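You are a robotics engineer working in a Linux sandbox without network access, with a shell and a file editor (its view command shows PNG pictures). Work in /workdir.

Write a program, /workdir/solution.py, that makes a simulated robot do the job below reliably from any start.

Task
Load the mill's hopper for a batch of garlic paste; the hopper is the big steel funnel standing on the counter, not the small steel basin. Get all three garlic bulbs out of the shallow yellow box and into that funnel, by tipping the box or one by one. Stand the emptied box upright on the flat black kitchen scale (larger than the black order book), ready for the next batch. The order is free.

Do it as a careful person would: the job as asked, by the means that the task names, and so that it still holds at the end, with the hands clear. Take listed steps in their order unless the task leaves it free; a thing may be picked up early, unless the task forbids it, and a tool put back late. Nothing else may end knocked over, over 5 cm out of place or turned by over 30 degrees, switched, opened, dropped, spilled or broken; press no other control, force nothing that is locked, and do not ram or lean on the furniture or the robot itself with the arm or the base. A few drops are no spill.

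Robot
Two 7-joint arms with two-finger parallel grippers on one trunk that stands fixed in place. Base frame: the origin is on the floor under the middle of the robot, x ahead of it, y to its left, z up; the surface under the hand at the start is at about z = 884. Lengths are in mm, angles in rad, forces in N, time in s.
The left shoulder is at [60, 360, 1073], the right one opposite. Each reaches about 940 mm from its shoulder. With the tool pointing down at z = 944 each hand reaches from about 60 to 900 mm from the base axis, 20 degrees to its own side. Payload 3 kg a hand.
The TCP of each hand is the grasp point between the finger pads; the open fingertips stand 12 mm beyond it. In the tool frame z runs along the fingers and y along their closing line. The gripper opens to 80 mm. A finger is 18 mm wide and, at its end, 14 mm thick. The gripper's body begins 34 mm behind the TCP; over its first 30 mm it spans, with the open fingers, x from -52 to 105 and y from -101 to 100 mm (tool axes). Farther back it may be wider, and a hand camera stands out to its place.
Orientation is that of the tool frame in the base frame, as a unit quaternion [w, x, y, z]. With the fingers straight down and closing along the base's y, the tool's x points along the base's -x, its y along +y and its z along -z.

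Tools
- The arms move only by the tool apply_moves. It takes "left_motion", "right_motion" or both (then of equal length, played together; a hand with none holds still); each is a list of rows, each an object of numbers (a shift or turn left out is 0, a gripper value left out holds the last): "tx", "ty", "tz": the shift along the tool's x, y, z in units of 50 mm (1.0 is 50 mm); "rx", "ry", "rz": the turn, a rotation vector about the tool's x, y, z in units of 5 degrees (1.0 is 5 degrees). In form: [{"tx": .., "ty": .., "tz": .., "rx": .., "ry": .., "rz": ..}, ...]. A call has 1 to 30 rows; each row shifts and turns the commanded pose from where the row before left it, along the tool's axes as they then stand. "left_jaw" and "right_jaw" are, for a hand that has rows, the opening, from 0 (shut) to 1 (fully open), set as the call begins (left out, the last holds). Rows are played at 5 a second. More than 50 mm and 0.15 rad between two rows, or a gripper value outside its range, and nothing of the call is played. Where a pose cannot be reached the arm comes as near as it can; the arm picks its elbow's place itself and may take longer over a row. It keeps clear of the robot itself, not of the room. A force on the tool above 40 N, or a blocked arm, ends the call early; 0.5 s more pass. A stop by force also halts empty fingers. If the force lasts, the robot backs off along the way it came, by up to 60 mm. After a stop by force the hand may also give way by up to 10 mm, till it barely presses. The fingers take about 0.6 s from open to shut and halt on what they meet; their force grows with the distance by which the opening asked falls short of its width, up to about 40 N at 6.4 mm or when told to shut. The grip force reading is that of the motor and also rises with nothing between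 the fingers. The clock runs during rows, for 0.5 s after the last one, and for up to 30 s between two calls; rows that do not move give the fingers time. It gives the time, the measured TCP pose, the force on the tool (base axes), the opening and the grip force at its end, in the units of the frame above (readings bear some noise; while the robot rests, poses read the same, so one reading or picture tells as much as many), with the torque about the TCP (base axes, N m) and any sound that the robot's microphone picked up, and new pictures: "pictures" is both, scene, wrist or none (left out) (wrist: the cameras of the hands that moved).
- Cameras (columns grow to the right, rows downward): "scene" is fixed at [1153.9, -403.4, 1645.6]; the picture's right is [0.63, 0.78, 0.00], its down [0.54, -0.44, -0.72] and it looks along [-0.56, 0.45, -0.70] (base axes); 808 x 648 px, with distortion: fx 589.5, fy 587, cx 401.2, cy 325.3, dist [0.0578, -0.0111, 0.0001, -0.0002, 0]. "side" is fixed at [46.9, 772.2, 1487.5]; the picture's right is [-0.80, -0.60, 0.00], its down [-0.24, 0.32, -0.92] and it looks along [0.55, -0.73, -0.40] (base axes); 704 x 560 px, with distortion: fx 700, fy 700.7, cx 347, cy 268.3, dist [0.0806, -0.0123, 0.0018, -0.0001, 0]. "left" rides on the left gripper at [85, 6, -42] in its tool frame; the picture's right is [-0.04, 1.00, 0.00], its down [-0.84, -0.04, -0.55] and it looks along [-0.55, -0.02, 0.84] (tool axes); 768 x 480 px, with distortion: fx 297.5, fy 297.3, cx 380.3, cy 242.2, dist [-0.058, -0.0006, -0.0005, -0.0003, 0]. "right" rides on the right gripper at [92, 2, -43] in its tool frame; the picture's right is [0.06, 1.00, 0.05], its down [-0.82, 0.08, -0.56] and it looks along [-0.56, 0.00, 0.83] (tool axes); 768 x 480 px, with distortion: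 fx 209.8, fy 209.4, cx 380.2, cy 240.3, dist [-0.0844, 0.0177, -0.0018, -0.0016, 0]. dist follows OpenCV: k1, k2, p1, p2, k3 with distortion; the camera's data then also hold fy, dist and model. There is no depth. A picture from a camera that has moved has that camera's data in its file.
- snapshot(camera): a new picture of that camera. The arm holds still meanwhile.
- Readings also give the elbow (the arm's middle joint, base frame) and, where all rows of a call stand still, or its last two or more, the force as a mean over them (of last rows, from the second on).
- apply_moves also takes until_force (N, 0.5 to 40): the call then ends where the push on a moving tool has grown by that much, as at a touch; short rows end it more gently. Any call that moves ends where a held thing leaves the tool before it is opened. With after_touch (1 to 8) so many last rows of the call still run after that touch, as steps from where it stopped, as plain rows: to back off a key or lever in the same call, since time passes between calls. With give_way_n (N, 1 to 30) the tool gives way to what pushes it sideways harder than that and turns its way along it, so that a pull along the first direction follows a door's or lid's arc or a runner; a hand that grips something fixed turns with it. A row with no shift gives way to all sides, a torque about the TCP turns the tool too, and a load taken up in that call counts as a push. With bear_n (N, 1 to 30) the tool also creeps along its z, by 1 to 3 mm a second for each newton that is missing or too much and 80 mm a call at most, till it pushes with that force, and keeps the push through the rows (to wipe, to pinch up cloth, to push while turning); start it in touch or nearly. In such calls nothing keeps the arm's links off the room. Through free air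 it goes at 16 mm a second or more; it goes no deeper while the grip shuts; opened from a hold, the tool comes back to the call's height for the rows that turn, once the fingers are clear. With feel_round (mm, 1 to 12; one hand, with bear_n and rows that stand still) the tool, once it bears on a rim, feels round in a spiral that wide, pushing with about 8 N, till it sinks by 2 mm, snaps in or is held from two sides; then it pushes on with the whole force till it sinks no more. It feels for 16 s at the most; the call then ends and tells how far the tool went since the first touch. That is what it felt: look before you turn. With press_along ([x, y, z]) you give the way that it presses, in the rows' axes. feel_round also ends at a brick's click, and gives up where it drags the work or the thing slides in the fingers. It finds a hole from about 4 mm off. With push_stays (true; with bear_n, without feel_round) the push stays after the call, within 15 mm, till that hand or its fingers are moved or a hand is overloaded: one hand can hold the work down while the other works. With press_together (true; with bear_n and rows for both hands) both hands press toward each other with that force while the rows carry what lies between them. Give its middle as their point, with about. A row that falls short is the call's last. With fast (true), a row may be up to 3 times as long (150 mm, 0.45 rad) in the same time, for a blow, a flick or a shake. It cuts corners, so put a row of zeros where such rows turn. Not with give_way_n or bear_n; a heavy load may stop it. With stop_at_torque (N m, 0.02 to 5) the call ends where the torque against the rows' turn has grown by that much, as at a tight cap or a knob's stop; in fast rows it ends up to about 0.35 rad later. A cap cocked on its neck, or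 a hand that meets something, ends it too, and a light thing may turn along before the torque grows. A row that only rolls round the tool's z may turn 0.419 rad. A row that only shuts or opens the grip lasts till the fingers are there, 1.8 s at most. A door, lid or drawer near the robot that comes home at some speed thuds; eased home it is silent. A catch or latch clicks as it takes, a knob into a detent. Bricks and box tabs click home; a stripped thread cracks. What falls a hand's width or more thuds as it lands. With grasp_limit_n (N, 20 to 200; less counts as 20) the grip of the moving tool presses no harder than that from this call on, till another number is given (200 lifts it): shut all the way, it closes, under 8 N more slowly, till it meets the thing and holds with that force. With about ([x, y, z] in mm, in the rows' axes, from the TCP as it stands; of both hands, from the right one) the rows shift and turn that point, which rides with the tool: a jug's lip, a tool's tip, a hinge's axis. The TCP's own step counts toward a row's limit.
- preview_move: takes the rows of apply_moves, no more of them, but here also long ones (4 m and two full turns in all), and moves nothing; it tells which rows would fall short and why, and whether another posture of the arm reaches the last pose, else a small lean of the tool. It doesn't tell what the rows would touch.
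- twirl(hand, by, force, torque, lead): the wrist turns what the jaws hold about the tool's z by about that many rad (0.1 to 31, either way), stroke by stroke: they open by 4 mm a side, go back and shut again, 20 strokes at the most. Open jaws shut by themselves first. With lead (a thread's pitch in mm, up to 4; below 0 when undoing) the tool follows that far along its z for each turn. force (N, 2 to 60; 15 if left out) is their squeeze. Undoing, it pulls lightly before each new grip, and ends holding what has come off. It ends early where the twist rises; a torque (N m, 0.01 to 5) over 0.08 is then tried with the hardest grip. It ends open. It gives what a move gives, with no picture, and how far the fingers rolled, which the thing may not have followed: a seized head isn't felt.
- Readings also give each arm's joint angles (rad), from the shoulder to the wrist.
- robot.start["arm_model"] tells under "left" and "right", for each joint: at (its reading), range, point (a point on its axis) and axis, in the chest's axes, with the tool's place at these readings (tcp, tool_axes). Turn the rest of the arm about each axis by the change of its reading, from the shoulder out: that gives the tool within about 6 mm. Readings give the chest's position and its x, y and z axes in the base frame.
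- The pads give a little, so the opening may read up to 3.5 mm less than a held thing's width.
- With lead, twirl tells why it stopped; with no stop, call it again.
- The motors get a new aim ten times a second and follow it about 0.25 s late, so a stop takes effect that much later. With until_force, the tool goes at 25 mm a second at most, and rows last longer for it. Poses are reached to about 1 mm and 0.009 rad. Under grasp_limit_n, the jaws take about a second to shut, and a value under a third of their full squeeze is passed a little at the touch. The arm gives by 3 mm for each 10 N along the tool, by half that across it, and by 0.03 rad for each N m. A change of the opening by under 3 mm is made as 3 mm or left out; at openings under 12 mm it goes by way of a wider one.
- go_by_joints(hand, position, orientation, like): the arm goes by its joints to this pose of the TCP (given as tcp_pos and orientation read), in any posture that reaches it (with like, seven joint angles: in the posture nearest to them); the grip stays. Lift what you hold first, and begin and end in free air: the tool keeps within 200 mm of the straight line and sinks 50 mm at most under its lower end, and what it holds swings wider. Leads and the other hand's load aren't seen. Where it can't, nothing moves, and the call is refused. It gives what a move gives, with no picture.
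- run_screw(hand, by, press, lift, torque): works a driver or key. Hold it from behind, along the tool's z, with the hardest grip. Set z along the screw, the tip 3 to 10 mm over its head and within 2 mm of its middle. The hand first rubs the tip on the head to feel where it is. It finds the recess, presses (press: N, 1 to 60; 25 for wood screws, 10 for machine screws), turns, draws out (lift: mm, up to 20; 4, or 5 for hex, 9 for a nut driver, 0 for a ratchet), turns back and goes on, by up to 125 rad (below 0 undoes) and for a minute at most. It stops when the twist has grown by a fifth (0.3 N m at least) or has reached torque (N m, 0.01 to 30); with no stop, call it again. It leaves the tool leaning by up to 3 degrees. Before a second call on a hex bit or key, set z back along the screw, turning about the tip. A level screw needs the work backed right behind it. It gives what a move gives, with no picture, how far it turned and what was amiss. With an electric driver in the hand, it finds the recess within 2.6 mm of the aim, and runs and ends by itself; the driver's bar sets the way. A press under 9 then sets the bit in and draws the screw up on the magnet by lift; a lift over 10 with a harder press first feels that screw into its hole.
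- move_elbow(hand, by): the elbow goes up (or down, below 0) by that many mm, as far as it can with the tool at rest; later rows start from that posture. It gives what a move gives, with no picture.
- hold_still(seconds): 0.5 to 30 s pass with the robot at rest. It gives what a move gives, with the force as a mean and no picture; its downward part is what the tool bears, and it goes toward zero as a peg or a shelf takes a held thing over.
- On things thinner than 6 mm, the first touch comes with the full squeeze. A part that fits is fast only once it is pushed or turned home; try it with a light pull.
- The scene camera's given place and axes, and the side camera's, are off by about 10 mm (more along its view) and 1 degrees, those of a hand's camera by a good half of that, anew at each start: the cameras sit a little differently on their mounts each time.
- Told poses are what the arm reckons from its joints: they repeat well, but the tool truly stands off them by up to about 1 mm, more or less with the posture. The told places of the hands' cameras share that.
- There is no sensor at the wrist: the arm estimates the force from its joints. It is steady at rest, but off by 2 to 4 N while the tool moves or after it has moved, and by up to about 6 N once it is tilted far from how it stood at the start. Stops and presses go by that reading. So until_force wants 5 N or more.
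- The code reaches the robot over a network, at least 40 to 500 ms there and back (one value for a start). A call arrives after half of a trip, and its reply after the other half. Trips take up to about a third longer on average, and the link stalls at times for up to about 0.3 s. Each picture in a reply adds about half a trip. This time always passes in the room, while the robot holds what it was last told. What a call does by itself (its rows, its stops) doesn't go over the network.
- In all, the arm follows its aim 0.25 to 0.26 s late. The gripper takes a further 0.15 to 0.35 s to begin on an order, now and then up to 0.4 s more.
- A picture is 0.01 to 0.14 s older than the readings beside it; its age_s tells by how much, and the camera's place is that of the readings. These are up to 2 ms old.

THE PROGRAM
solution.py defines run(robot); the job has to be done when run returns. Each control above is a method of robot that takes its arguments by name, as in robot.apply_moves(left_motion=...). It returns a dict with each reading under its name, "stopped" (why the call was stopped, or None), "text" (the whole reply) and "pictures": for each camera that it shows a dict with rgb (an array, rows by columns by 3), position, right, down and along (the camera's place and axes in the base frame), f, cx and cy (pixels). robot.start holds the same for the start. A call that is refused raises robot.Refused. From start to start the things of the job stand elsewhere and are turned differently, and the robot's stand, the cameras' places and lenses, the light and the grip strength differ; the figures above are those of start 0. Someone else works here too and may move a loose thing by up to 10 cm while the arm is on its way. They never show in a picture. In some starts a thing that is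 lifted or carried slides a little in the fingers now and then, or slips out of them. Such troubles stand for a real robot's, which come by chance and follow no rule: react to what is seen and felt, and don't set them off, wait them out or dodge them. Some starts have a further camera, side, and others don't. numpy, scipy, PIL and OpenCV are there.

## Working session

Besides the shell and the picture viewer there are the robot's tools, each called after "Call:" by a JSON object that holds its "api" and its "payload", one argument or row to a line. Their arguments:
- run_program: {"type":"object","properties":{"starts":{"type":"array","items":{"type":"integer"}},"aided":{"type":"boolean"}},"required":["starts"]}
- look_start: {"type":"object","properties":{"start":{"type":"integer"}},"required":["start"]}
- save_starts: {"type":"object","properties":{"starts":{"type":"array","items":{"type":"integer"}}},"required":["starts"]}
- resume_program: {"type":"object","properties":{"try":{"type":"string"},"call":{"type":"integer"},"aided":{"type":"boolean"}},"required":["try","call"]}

Start 0 reads:
time_s: 0.0
left_tcp_pos: [466.8, 131.7, 1303.7]
left_orientation: [0.0, 0.0, 1.0, 0.0]
left_contact_force: [0.0, 0.0, 0.0]
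left_ft_torque: [0.0, 0.0, 0.0]
left_opening: 80.0
left_gripper_force: 0.0
left_joint angles: [0.346, -0.253, 0.138, 1.745, 0.035, 1.646, 0.482]
left_elbow: [56.1, 349.1, 1398.9]
right_tcp_pos: [433.9, -219.2, 1314.2]
right_orientation: [-0.001, 0.0, 1.0, 0.0]
right_contact_force: [0.0, 0.0, 0.0]
right_ft_torque: [0.0, 0.0, 0.0]
right_opening: 80.0
right_gripper_force: 0.1
right_joint angles: [0.147, -0.447, 0.152, 1.892, 0.066, 1.693, 0.293]
right_elbow: [-3.9, -357.0, 1393.0]
chest position: [0.1, 0.1, 1073.0]
chest axes: [[1.0, 0.0002, 0.0], [-0.0002, 1.0, 0.0], [0.0, 0.0, 1.0]]
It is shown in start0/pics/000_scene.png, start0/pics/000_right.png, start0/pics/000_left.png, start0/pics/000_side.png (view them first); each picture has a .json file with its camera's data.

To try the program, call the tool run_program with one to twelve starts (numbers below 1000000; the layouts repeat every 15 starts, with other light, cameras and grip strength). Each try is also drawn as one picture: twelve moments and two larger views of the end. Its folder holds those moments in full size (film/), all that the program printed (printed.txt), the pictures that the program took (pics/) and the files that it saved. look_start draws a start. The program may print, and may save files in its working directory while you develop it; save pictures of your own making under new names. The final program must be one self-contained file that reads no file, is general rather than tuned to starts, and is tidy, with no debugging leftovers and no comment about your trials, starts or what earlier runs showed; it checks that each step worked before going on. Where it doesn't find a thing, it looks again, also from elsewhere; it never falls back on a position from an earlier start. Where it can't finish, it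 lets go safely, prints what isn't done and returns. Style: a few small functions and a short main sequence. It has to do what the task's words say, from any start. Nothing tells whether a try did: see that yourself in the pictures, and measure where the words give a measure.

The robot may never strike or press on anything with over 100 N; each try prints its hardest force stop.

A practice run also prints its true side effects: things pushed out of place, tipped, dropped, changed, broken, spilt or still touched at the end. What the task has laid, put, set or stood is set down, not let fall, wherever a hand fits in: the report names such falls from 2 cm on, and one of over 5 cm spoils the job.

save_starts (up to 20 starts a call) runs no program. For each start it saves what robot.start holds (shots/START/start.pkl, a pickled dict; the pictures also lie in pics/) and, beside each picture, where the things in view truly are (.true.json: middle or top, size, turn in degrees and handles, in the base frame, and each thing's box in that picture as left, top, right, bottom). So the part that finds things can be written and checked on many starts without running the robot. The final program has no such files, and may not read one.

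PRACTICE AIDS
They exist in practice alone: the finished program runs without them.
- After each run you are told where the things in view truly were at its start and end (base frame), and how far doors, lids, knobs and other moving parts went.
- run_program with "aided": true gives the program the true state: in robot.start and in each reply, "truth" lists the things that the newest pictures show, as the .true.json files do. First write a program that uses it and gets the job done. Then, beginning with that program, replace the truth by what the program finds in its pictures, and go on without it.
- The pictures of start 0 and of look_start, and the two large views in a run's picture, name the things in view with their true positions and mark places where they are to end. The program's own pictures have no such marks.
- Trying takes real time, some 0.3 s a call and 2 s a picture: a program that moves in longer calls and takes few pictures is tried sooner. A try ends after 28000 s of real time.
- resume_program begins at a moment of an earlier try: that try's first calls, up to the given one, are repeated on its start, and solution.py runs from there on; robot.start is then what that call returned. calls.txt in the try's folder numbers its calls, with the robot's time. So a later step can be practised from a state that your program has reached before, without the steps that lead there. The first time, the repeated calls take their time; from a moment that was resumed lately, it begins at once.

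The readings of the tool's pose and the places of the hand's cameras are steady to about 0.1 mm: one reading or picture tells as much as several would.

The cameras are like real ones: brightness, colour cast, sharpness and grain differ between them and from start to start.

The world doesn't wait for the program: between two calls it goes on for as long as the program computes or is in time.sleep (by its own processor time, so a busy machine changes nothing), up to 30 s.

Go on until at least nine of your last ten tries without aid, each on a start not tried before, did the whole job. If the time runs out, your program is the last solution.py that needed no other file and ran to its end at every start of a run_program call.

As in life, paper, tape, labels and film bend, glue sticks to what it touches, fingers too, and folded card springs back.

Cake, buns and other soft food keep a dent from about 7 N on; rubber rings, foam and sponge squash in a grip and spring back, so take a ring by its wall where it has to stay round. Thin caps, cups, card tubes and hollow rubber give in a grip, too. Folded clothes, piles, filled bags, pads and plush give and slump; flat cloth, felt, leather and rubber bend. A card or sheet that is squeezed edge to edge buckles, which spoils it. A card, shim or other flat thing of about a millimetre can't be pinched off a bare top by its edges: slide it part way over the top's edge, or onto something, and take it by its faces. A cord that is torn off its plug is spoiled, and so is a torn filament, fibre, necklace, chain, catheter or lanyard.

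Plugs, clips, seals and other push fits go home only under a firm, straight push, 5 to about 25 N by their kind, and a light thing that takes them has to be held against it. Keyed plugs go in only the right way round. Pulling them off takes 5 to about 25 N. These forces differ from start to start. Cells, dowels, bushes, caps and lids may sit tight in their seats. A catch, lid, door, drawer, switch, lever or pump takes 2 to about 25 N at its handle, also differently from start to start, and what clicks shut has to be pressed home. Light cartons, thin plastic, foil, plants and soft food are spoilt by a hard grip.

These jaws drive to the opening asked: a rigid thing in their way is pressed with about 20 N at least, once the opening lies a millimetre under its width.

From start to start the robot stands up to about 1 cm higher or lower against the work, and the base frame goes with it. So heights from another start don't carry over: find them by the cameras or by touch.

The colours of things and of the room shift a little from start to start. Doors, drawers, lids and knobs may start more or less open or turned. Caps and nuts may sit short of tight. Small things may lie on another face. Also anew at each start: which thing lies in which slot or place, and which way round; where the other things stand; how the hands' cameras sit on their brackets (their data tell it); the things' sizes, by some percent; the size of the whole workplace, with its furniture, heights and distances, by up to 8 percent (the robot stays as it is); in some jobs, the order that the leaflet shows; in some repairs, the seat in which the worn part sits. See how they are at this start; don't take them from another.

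```bash
cd /workdir; ls -laR . | head -50; cat start0/pics/*.json; nproc; free -g; python3 -c "import cv2, scipy, numpy; print(cv2.__version__, scipy.__version__, numpy.__version__)"; pip list 2>/dev/null
```

```text
.:
total 16
drwxr-xr-x  4 agent agent 4096 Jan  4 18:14 .
drwxr-xr-x 22 root  root  4096 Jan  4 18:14 ..
drwxr-xr-x  2 agent agent 4096 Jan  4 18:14 pics
drwxr-xr-x  3 agent agent 4096 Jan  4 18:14 start0

./pics:
total 8
drwxr-xr-x 2 agent agent 4096 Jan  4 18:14 .
drwxr-xr-x 4 agent agent 4096 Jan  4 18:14 ..

./start0:
total 12
drwxr-xr-x 3 agent agent 4096 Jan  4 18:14 .
drwxr-xr-x 4 agent agent 4096 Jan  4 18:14 ..
drwxr-xr-x 2 agent agent 4096 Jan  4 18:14 pics

./start0/pics:
total 2260
drwxr-xr-x 2 agent agent   4096 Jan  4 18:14 .
drwxr-xr-x 3 agent agent   4096 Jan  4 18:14 ..
-rw-r--r-- 1 agent agent    275 Jan  1  1970 000_left.json
-rw-r--r-- 1 agent agent 502106 Jan  1  1970 000_left.png
-rw-r--r-- 1 agent agent    275 Jan  1  1970 000_right.json
-rw-r--r-- 1 agent agent 491912 Jan  1  1970 000_right.png
-rw-r--r-- 1 agent agent    276 Jan  1  1970 000_scene.json
-rw-r--r-- 1 agent agent 786491 Jan  1  1970 000_scene.png
-rw-r--r-- 1 agent agent    274 Jan  1  1970 000_side.json
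-rw-r--r-- 1 agent agent 497607 Jan  1  1970 000_side.png
{"position": [382.4, 137.4, 1346.8], "right": [0.0446, 0.999, 0.0033], "down": [0.8365, -0.0393, 0.5466], "along": [0.5462, -0.0217, -0.8374], "f": 297.5, "cx": 380.3, "cy": 242.2, "fy": 297.3, "dist": [-0.058, -0.0006, -0.0005, -0.0003, 0], "model": "radial", "age_s": 0.03}{"position": [341.0, -217.3, 1358.6], "right": [-0.0608, 0.997, -0.0479], "down": [0.8249, 0.0771, 0.56], "along": [0.562, -0.0054, -0.8272], "f": 209.8, "cx": 380.2, "cy": 240.3, "fy": 209.4, "dist": [-0.0844, 0.0177, -0.0018, -0.0016, 0], "model": "radial", "age_s": 0.033}{"position": [1153.9, -403.4, 1645.6], "right": [0.6278, 0.7783, 0.0], "down": [0.5419, -0.4372, -0.7178], "along": [-0.5587, 0.4506, -0.6963], "f": 589.5, "cx": 401.2, "cy": 325.3, "fy": 587.0, "dist": [0.0578, -0.0111, 0.0001, -0.0002, 0], "model": "radial", "age_s": 0.042}{"position": [46.9, 772.2, 1487.5], "right": [-0.7987, -0.6017, 0.0], "down": [-0.2394, 0.3178, -0.9175], "along": [0.552, -0.7328, -0.3978], "f": 700.0, "cx": 347.0, "cy": 268.3, "fy": 700.7, "dist": [0.0806, -0.0123, 0.0018, -0.0001, 0], "model": "radial", "age_s": 0.056}2
               total        used        free      shared  buff/cache   available
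Mem:               3           0           3           0           0           3
Swap:              0           0           0
4.12.0 1.16.1 2.3.5
```

View /workdir/start0/pics/000_scene.png

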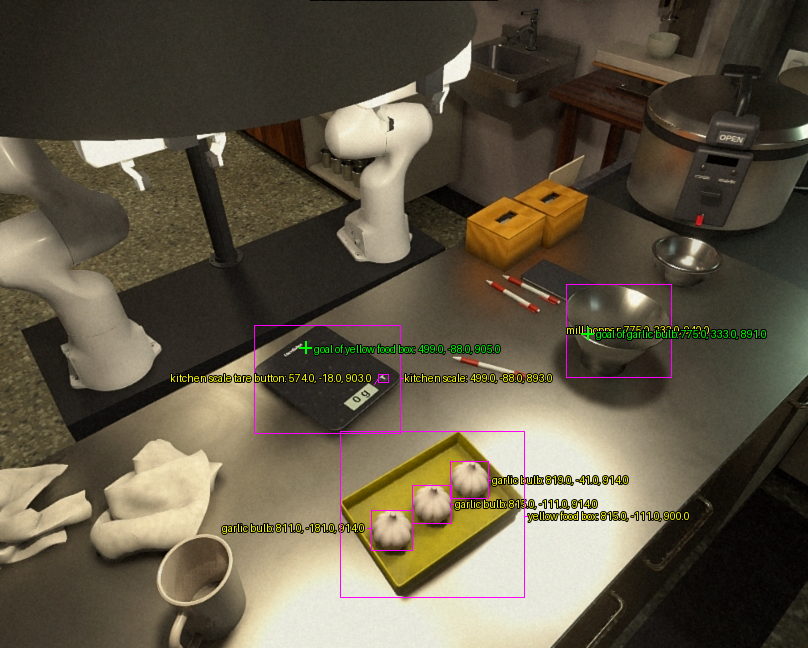

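View /workdir/start0/pics/000_right.png

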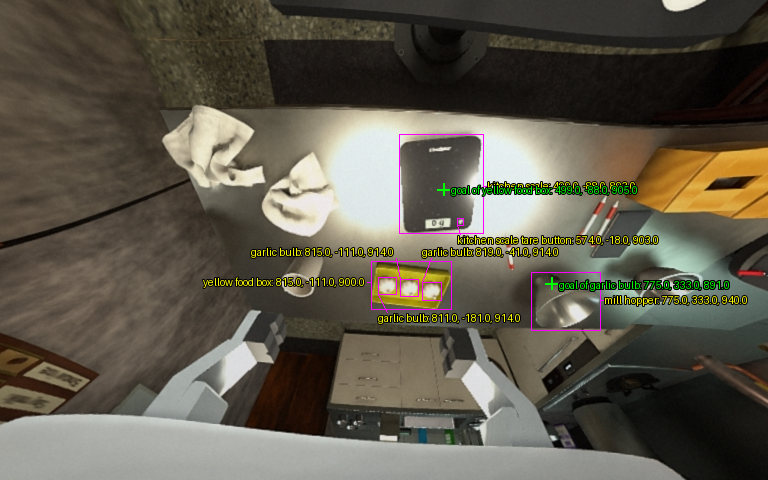

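View /workdir/start0/pics/000_left.png

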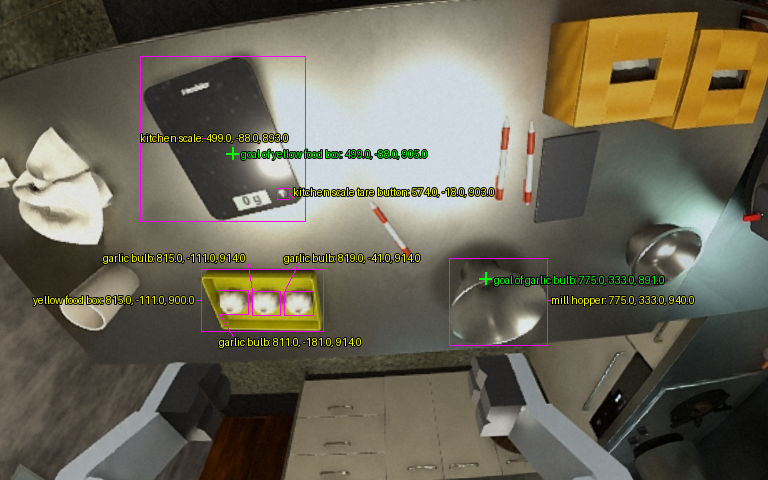

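View /workdir/start0/pics/000_side.png

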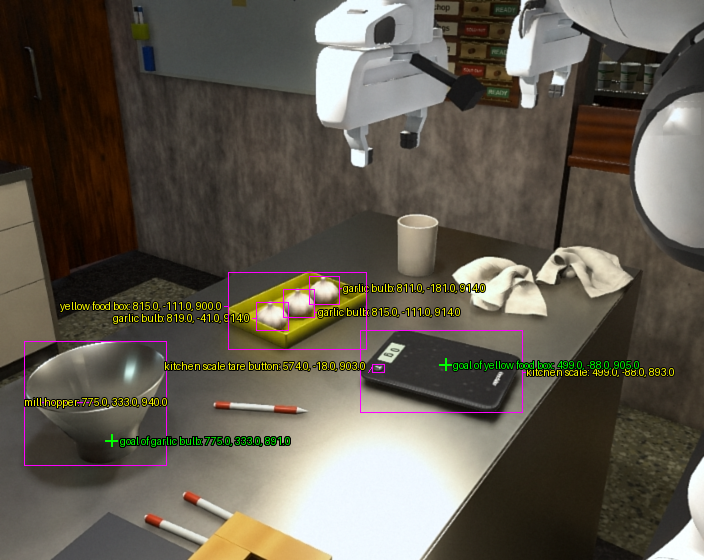

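Call:
{"api": "save_starts", "payload": {
  "starts": [0,1,2,3,4,5,6,7,8,9,10,11,12,13,14,15,16,17,18,19]
}}

```text
shots/0: start.pkl, pics/000_scene.true.json, pics/000_right.true.json, pics/000_left.true.json, pics/000_side.true.json
shots/1: start.pkl, pics/000_scene.true.json, pics/000_right.true.json, pics/000_left.true.json, pics/000_side.true.json
shots/2: start.pkl, pics/000_scene.true.json, pics/000_right.true.json, pics/000_left.true.json, pics/000_side.true.json
shots/3: start.pkl, pics/000_scene.true.json, pics/000_right.true.json, pics/000_left.true.json, pics/000_side.true.json
shots/4: start.pkl, pics/000_scene.true.json, pics/000_right.true.json, pics/000_left.true.json, pics/000_side.true.json
shots/5: start.pkl, pics/000_scene.true.json, pics/000_right.true.json, pics/000_left.true.json, pics/000_side.true.json
shots/6: start.pkl, pics/000_scene.true.json, pics/000_right.true.json, pics/000_left.true.json, pics/000_side.true.json
shots/7: start.pkl, pics/000_scene.true.json, pics/000_right.true.json, pics/000_left.true.json, pics/000_side.true.json
shots/8: start.pkl, pics/000_scene.true.json, pics/000_right.true.json, pics/000_left.true.json, pics/000_side.true.json
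shots/9: start.pkl, pics/000_scene.true.json, pics/000_right.true.json, pics/000_left.true.json, pics/000_side.true.json
shots/10: start.pkl, pics/000_scene.true.json, pics/000_right.true.json, pics/000_left.true.json, pics/000_side.true.json
shots/11: start.pkl, pics/000_scene.true.json, pics/000_right.true.json, pics/000_left.true.json, pics/000_side.true.json
shots/12: start.pkl, pics/000_scene.true.json, pics/000_right.true.json, pics/000_left.true.json, pics/000_side.true.json
shots/13: start.pkl, pics/000_scene.true.json, pics/000_right.true.json, pics/000_left.true.json, pics/000_side.true.json
shots/14: start.pkl, pics/000_scene.true.json, pics/000_right.true.json, pics/000_left.true.json, pics/000_side.true.json
shots/15: start.pkl, pics/000_scene.true.json, pics/000_right.true.json, pics/000_left.true.json, pics/000_side.true.json
shots/16: start.pkl, pics/000_scene.true.json, pics/000_right.true.json, pics/000_left.true.json, pics/000_side.true.json
shots/17: start.pkl, pics/000_scene.true.json, pics/000_right.true.json, pics/000_left.true.json, pics/000_side.true.json
shots/18: start.pkl, pics/000_scene.true.json, pics/000_right.true.json, pics/000_left.true.json, pics/000_side.true.json
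shots/19: start.pkl, pics/000_scene.true.json, pics/000_right.true.json, pics/000_left.true.json, pics/000_side.true.json
```

```bash
cd /workdir; ls shots/0/pics; cat shots/0/pics/000_scene.true.json; echo; python3 -c "
import pickle
s=pickle.load(open('shots/0/start.pkl','rb'))
for k,v in s.items():
    if k=='pictures':
        for c,p in v.items(): print(c,{a:(b if a!='rgb' else b.shape) for a,b in p.items()})
    else: print(repr(k),v)
"
```

```text
000_left.json
000_left.png
000_left.true.json
000_right.json
000_right.png
000_right.true.json
000_scene.json
000_scene.png
000_scene.true.json
000_side.json
000_side.png
000_side.true.json
{"time_s": 0.0, "things": [{"name": "garlic bulb", "centre": [811.0, -181.0, 914.0], "size": [56.0, 56.0, 51.0], "yaw": -93.0, "tilt": 0, "foot_top_z": [888.0, 940.0], "box": [371, 510, 412, 550]}, {"name": "mill hopper", "centre": [775.0, 333.0, 940.0], "size": [170.0, 162.0, 111.0], "yaw": -166.0, "tilt": 0, "foot_top_z": [884.0, 996.0], "box": [566, 284, 671, 377]}, {"name": "garlic bulb", "centre": [819.0, -41.0, 914.0], "size": [56.0, 56.0, 51.0], "yaw": -93.0, "tilt": 0, "foot_top_z": [888.0, 940.0], "box": [450, 461, 488, 498]}, {"name": "garlic bulb", "centre": [815.0, -111.0, 914.0], "size": [56.0, 56.0, 51.0], "yaw": -93.0, "tilt": 0, "foot_top_z": [888.0, 940.0], "box": [412, 485, 451, 523]}, {"name": "yellow food box", "centre": [815.0, -111.0, 900.0], "size": [150.0, 220.0, 31.0], "yaw": -3.0, "tilt": 0, "foot_top_z": [884.0, 915.0], "box": [340, 431, 524, 597]}, {"name": "kitchen scale", "centre": [499.0, -88.0, 893.0], "size": [170.0, 220.0, 18.0], "yaw": 101.0, "tilt": 0, "foot_top_z": [884.0, 902.0], "box": [254, 325, 400, 433]}, {"name": "kitchen scale tare button", "centre": [574.0, -18.0, 903.0], "handles": [[574.0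, -18.0, 905.0]], "moves": "slides", "axis": [0.0, 0.0, -1.0], "now": -0.0, "shut_open": [0.0, 2.0], "box": [378, 374, 388, 382]}]}
'stopped' None
'text' time_s: 0.0
left_tcp_pos: [466.8, 131.7, 1303.7]
left_orientation: [0.0, 0.0, 1.0, 0.0]
left_contact_force: [0.0, 0.0, 0.0]
left_ft_torque: [0.0, 0.0, 0.0]
left_opening: 80.0
left_gripper_force: 0.0
left_joint angles: [0.346, -0.253, 0.138, 1.745, 0.035, 1.646, 0.482]
left_elbow: [56.1, 349.1, 1398.9]
right_tcp_pos: [433.9, -219.2, 1314.2]
right_orientation: [-0.001, 0.0, 1.0, 0.0]
right_contact_force: [0.0, 0.0, 0.0]
right_ft_torque: [0.0, 0.0, 0.0]
right_opening: 80.0
right_gripper_force: 0.1
right_joint angles: [0.147, -0.447, 0.152, 1.892, 0.066, 1.693, 0.293]
right_elbow: [-3.9, -357.0, 1393.0]
chest position: [0.1, 0.1, 1073.0]
chest axes: [[1.0, 0.0002, 0.0], [-0.0002, 1.0, 0.0], [0.0, 0.0, 1.0]]
'time_s' 0.0
'left_tcp_pos' [466.8, 131.7, 1303.7]
'left_orientation' [0.0, 0.0, 1.0, 0.0]
'left_contact_force' [0.0, 0.0, 0.0]
'left_ft_torque' [0.0, 0.0, 0.0]
'left_opening' 80.0
'left_gripper_force' 0.0
'left_joint angles' [0.346, -0.253, 0.138, 1.745, 0.035, 1.646, 0.482]
'left_elbow' [56.1, 349.1, 1398.9]
'right_tcp_pos' [433.9, -219.2, 1314.2]
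'right_orientation' [-0.001, 0.0, 1.0, 0.0]
'right_contact_force' [0.0, 0.0, 0.0]
'right_ft_torque' [0.0, 0.0, 0.0]
'right_opening' 80.0
'right_gripper_force' 0.1
'right_joint angles' [0.147, -0.447, 0.152, 1.892, 0.066, 1.693, 0.293]
'right_elbow' [-3.9, -357.0, 1393.0]
'chest position' [0.1, 0.1, 1073.0]
'chest axes' [[1.0, 0.0002, 0.0], [-0.0002, 1.0, 0.0], [0.0, 0.0, 1.0]]
scene {'position': array([1153.9, -403.4, 1645.6]), 'right': array([0.6278, 0.7783, 0.    ]), 'down': array([ 0.5419, -0.4372, -0.7178]), 'along': array([-0.5587,  0.4506, -0.6963]), 'f': 589.5, 'cx': 401.2, 'cy': 325.3, 'fy': 587.0, 'dist': array([ 0.0578, -0.0111,  0.0001, -0.0002,  0.    ]), 'model': 'radial', 'age_s': 0.042, 'rgb': (648, 808, 3)}
right {'position': array([ 341. , -217.3, 1358.6]), 'right': array([-0.0608,  0.997 , -0.0479]), 'down': array([0.8249, 0.0771, 0.56  ]), 'along': array([ 0.562 , -0.0054, -0.8272]), 'f': 209.8, 'cx': 380.2, 'cy': 240.3, 'fy': 209.4, 'dist': array([-0.0844,  0.0177, -0.0018, -0.0016,  0.    ]), 'model': 'radial', 'age_s': 0.033, 'rgb': (480, 768, 3)}
left {'position': array([ 382.4,  137.4, 1346.8]), 'right': array([0.0446, 0.999 , 0.0033]), 'down': array([ 0.8365, -0.0393,  0.5466]), 'along': array([ 0.5462, -0.0217, -0.8374]), 'f': 297.5, 'cx': 380.3, 'cy': 242.2, 'fy': 297.3, 'dist': array([-0.058 , -0.0006, -0.0005, -0.0003,  0.    ]), 'model': 'radial', 'age_s': 0.03, 'rgb': (480, 768, 3)}
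side {'position': array([  46.9,  772.2, 1487.5]), 'right': array([-0.7987, -0.6017,  0.    ]), 'down': array([-0.2394,  0.3178, -0.9175]), 'along': array([ 0.552 , -0.7328, -0.3978]), 'f': 700.0, 'cx': 347.0, 'cy': 268.3, 'fy': 700.7, 'dist': array([ 0.0806, -0.0123,  0.0018, -0.0001,  0.    ]), 'model': 'radial', 'age_s': 0.056, 'rgb': (560, 704, 3)}
'arm_model' {'left': {'at': [0.34488, -0.2529, 0.13858, 1.74568, 0.03438, 1.64672, 0.48119], 'range': [[-2.86234, 2.86234], [-1.72788, 1.72788], [-2.86234, 2.86234], [0.10472, 3.03687], [-2.86234, 2.86234], [-0.57596, 3.12414], [-3.64774, 2.07694]], 'point': [[60.0, 360.0, 0.0], [60.0, 360.0, 0.0], [-14.4, 386.7, 305.9], [56.2, 349.3, 326.4], [388.7, 172.2, 437.6], [388.7, 172.2, 437.6], [466.6, 131.5, 330.6]], 'axis': [[0.0, 0.0, -1.0], [0.3381, 0.9411, 0.0], [0.2355, -0.0846, -0.9682], [0.4607, 0.8869, 0.0346], [-0.8836, 0.462, -0.0756], [0.4633, 0.8862, 0.0004], [0.0, -0.0004, 1.0]], 'slides': [False, False, False, False, False, False, False], 'tcp': [466.6, 131.5, 230.6], 'tool_axes': [[-1.0, 0.0005, 0.0], [0.0005, 1.0, 0.0004], [0.0, 0.0004, -1.0]]}, 'right': {'at': [0.14626, -0.44715, 0.15272, 1.89229, 0.06685, 1.69279, 0.29287], 'range': [[-2.86234, 2.86234], [-1.72788, 1.72788], [-2.86234, 2.86234], [0.10472, 3.03687], [-2.86234, 2.86234], [-0.57596, 3.12414], [-3.64774, 2.07694]], 'point': [[60.0, -360.0, 0.0], [60.0, -360.0, 0.0], [-75.2, -379.9, 284.9], [-4.3, -356.8, 320.2], [349.7, -244.7, 448.2], [349.7, -244.7, 448.2], [433.8, -219.3, 341.1]], 'axis': [[0.0, 0.0, 1.0], [-0.1457, 0.9893, 0.0], [-0.4278, -0.063, 0.9017], [-0.2796, 0.9579, -0.0658], [0.9507, 0.2858, 0.1205], [-0.288, 0.9576, 0.0005], [-0.0012, 0.0002, -1.0]], 'slides': [False, False, False, False, False, False, False], 'tcp': [433.7, -219.3, 241.1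], 'tool_axes': [[-1.0, 0.0008, 0.0012], [0.0008, 1.0, 0.0002], [-0.0012, 0.0002, -1.0]]}}
```

```bash
cd /workdir; cat > montage.py <<'E'
import sys, cv2, numpy as np
def montage(ims, cols, scale=1.0, labels=None):
    out=[]
    for i,im in enumerate(ims):
        im=cv2.resize(im,None,fx=scale,fy=scale,interpolation=cv2.INTER_AREA)
        if labels: cv2.putText(im,str(labels[i]),(5,20),0,0.7,(0,255,0),2)
        out.append(im)
    h=max(o.shape[0] for o in out); w=max(o.shape[1] for o in out)
    out=[cv2.copyMakeBorder(o,0,h-o.shape[0],0,w-o.shape[1],cv2.BORDER_CONSTANT) for o in out]
    while len(out)%cols: out.append(np.zeros_like(out[0]))
    return np.vstack([np.hstack(out[i:i+cols]) for i in range(0,len(out),cols)])
E
python3 -c "
from montage import *
import os
os.makedirs('v',exist_ok=True)
for n,r in enumerate([range(0,9),range(9,18)]):
    cv2.imwrite(f'v/scene{n}.png',montage([cv2.imread(f'shots/{i}/pics/000_scene.png') for i in r],3,0.75,list(r)))
"
```

```text
(no output)
```

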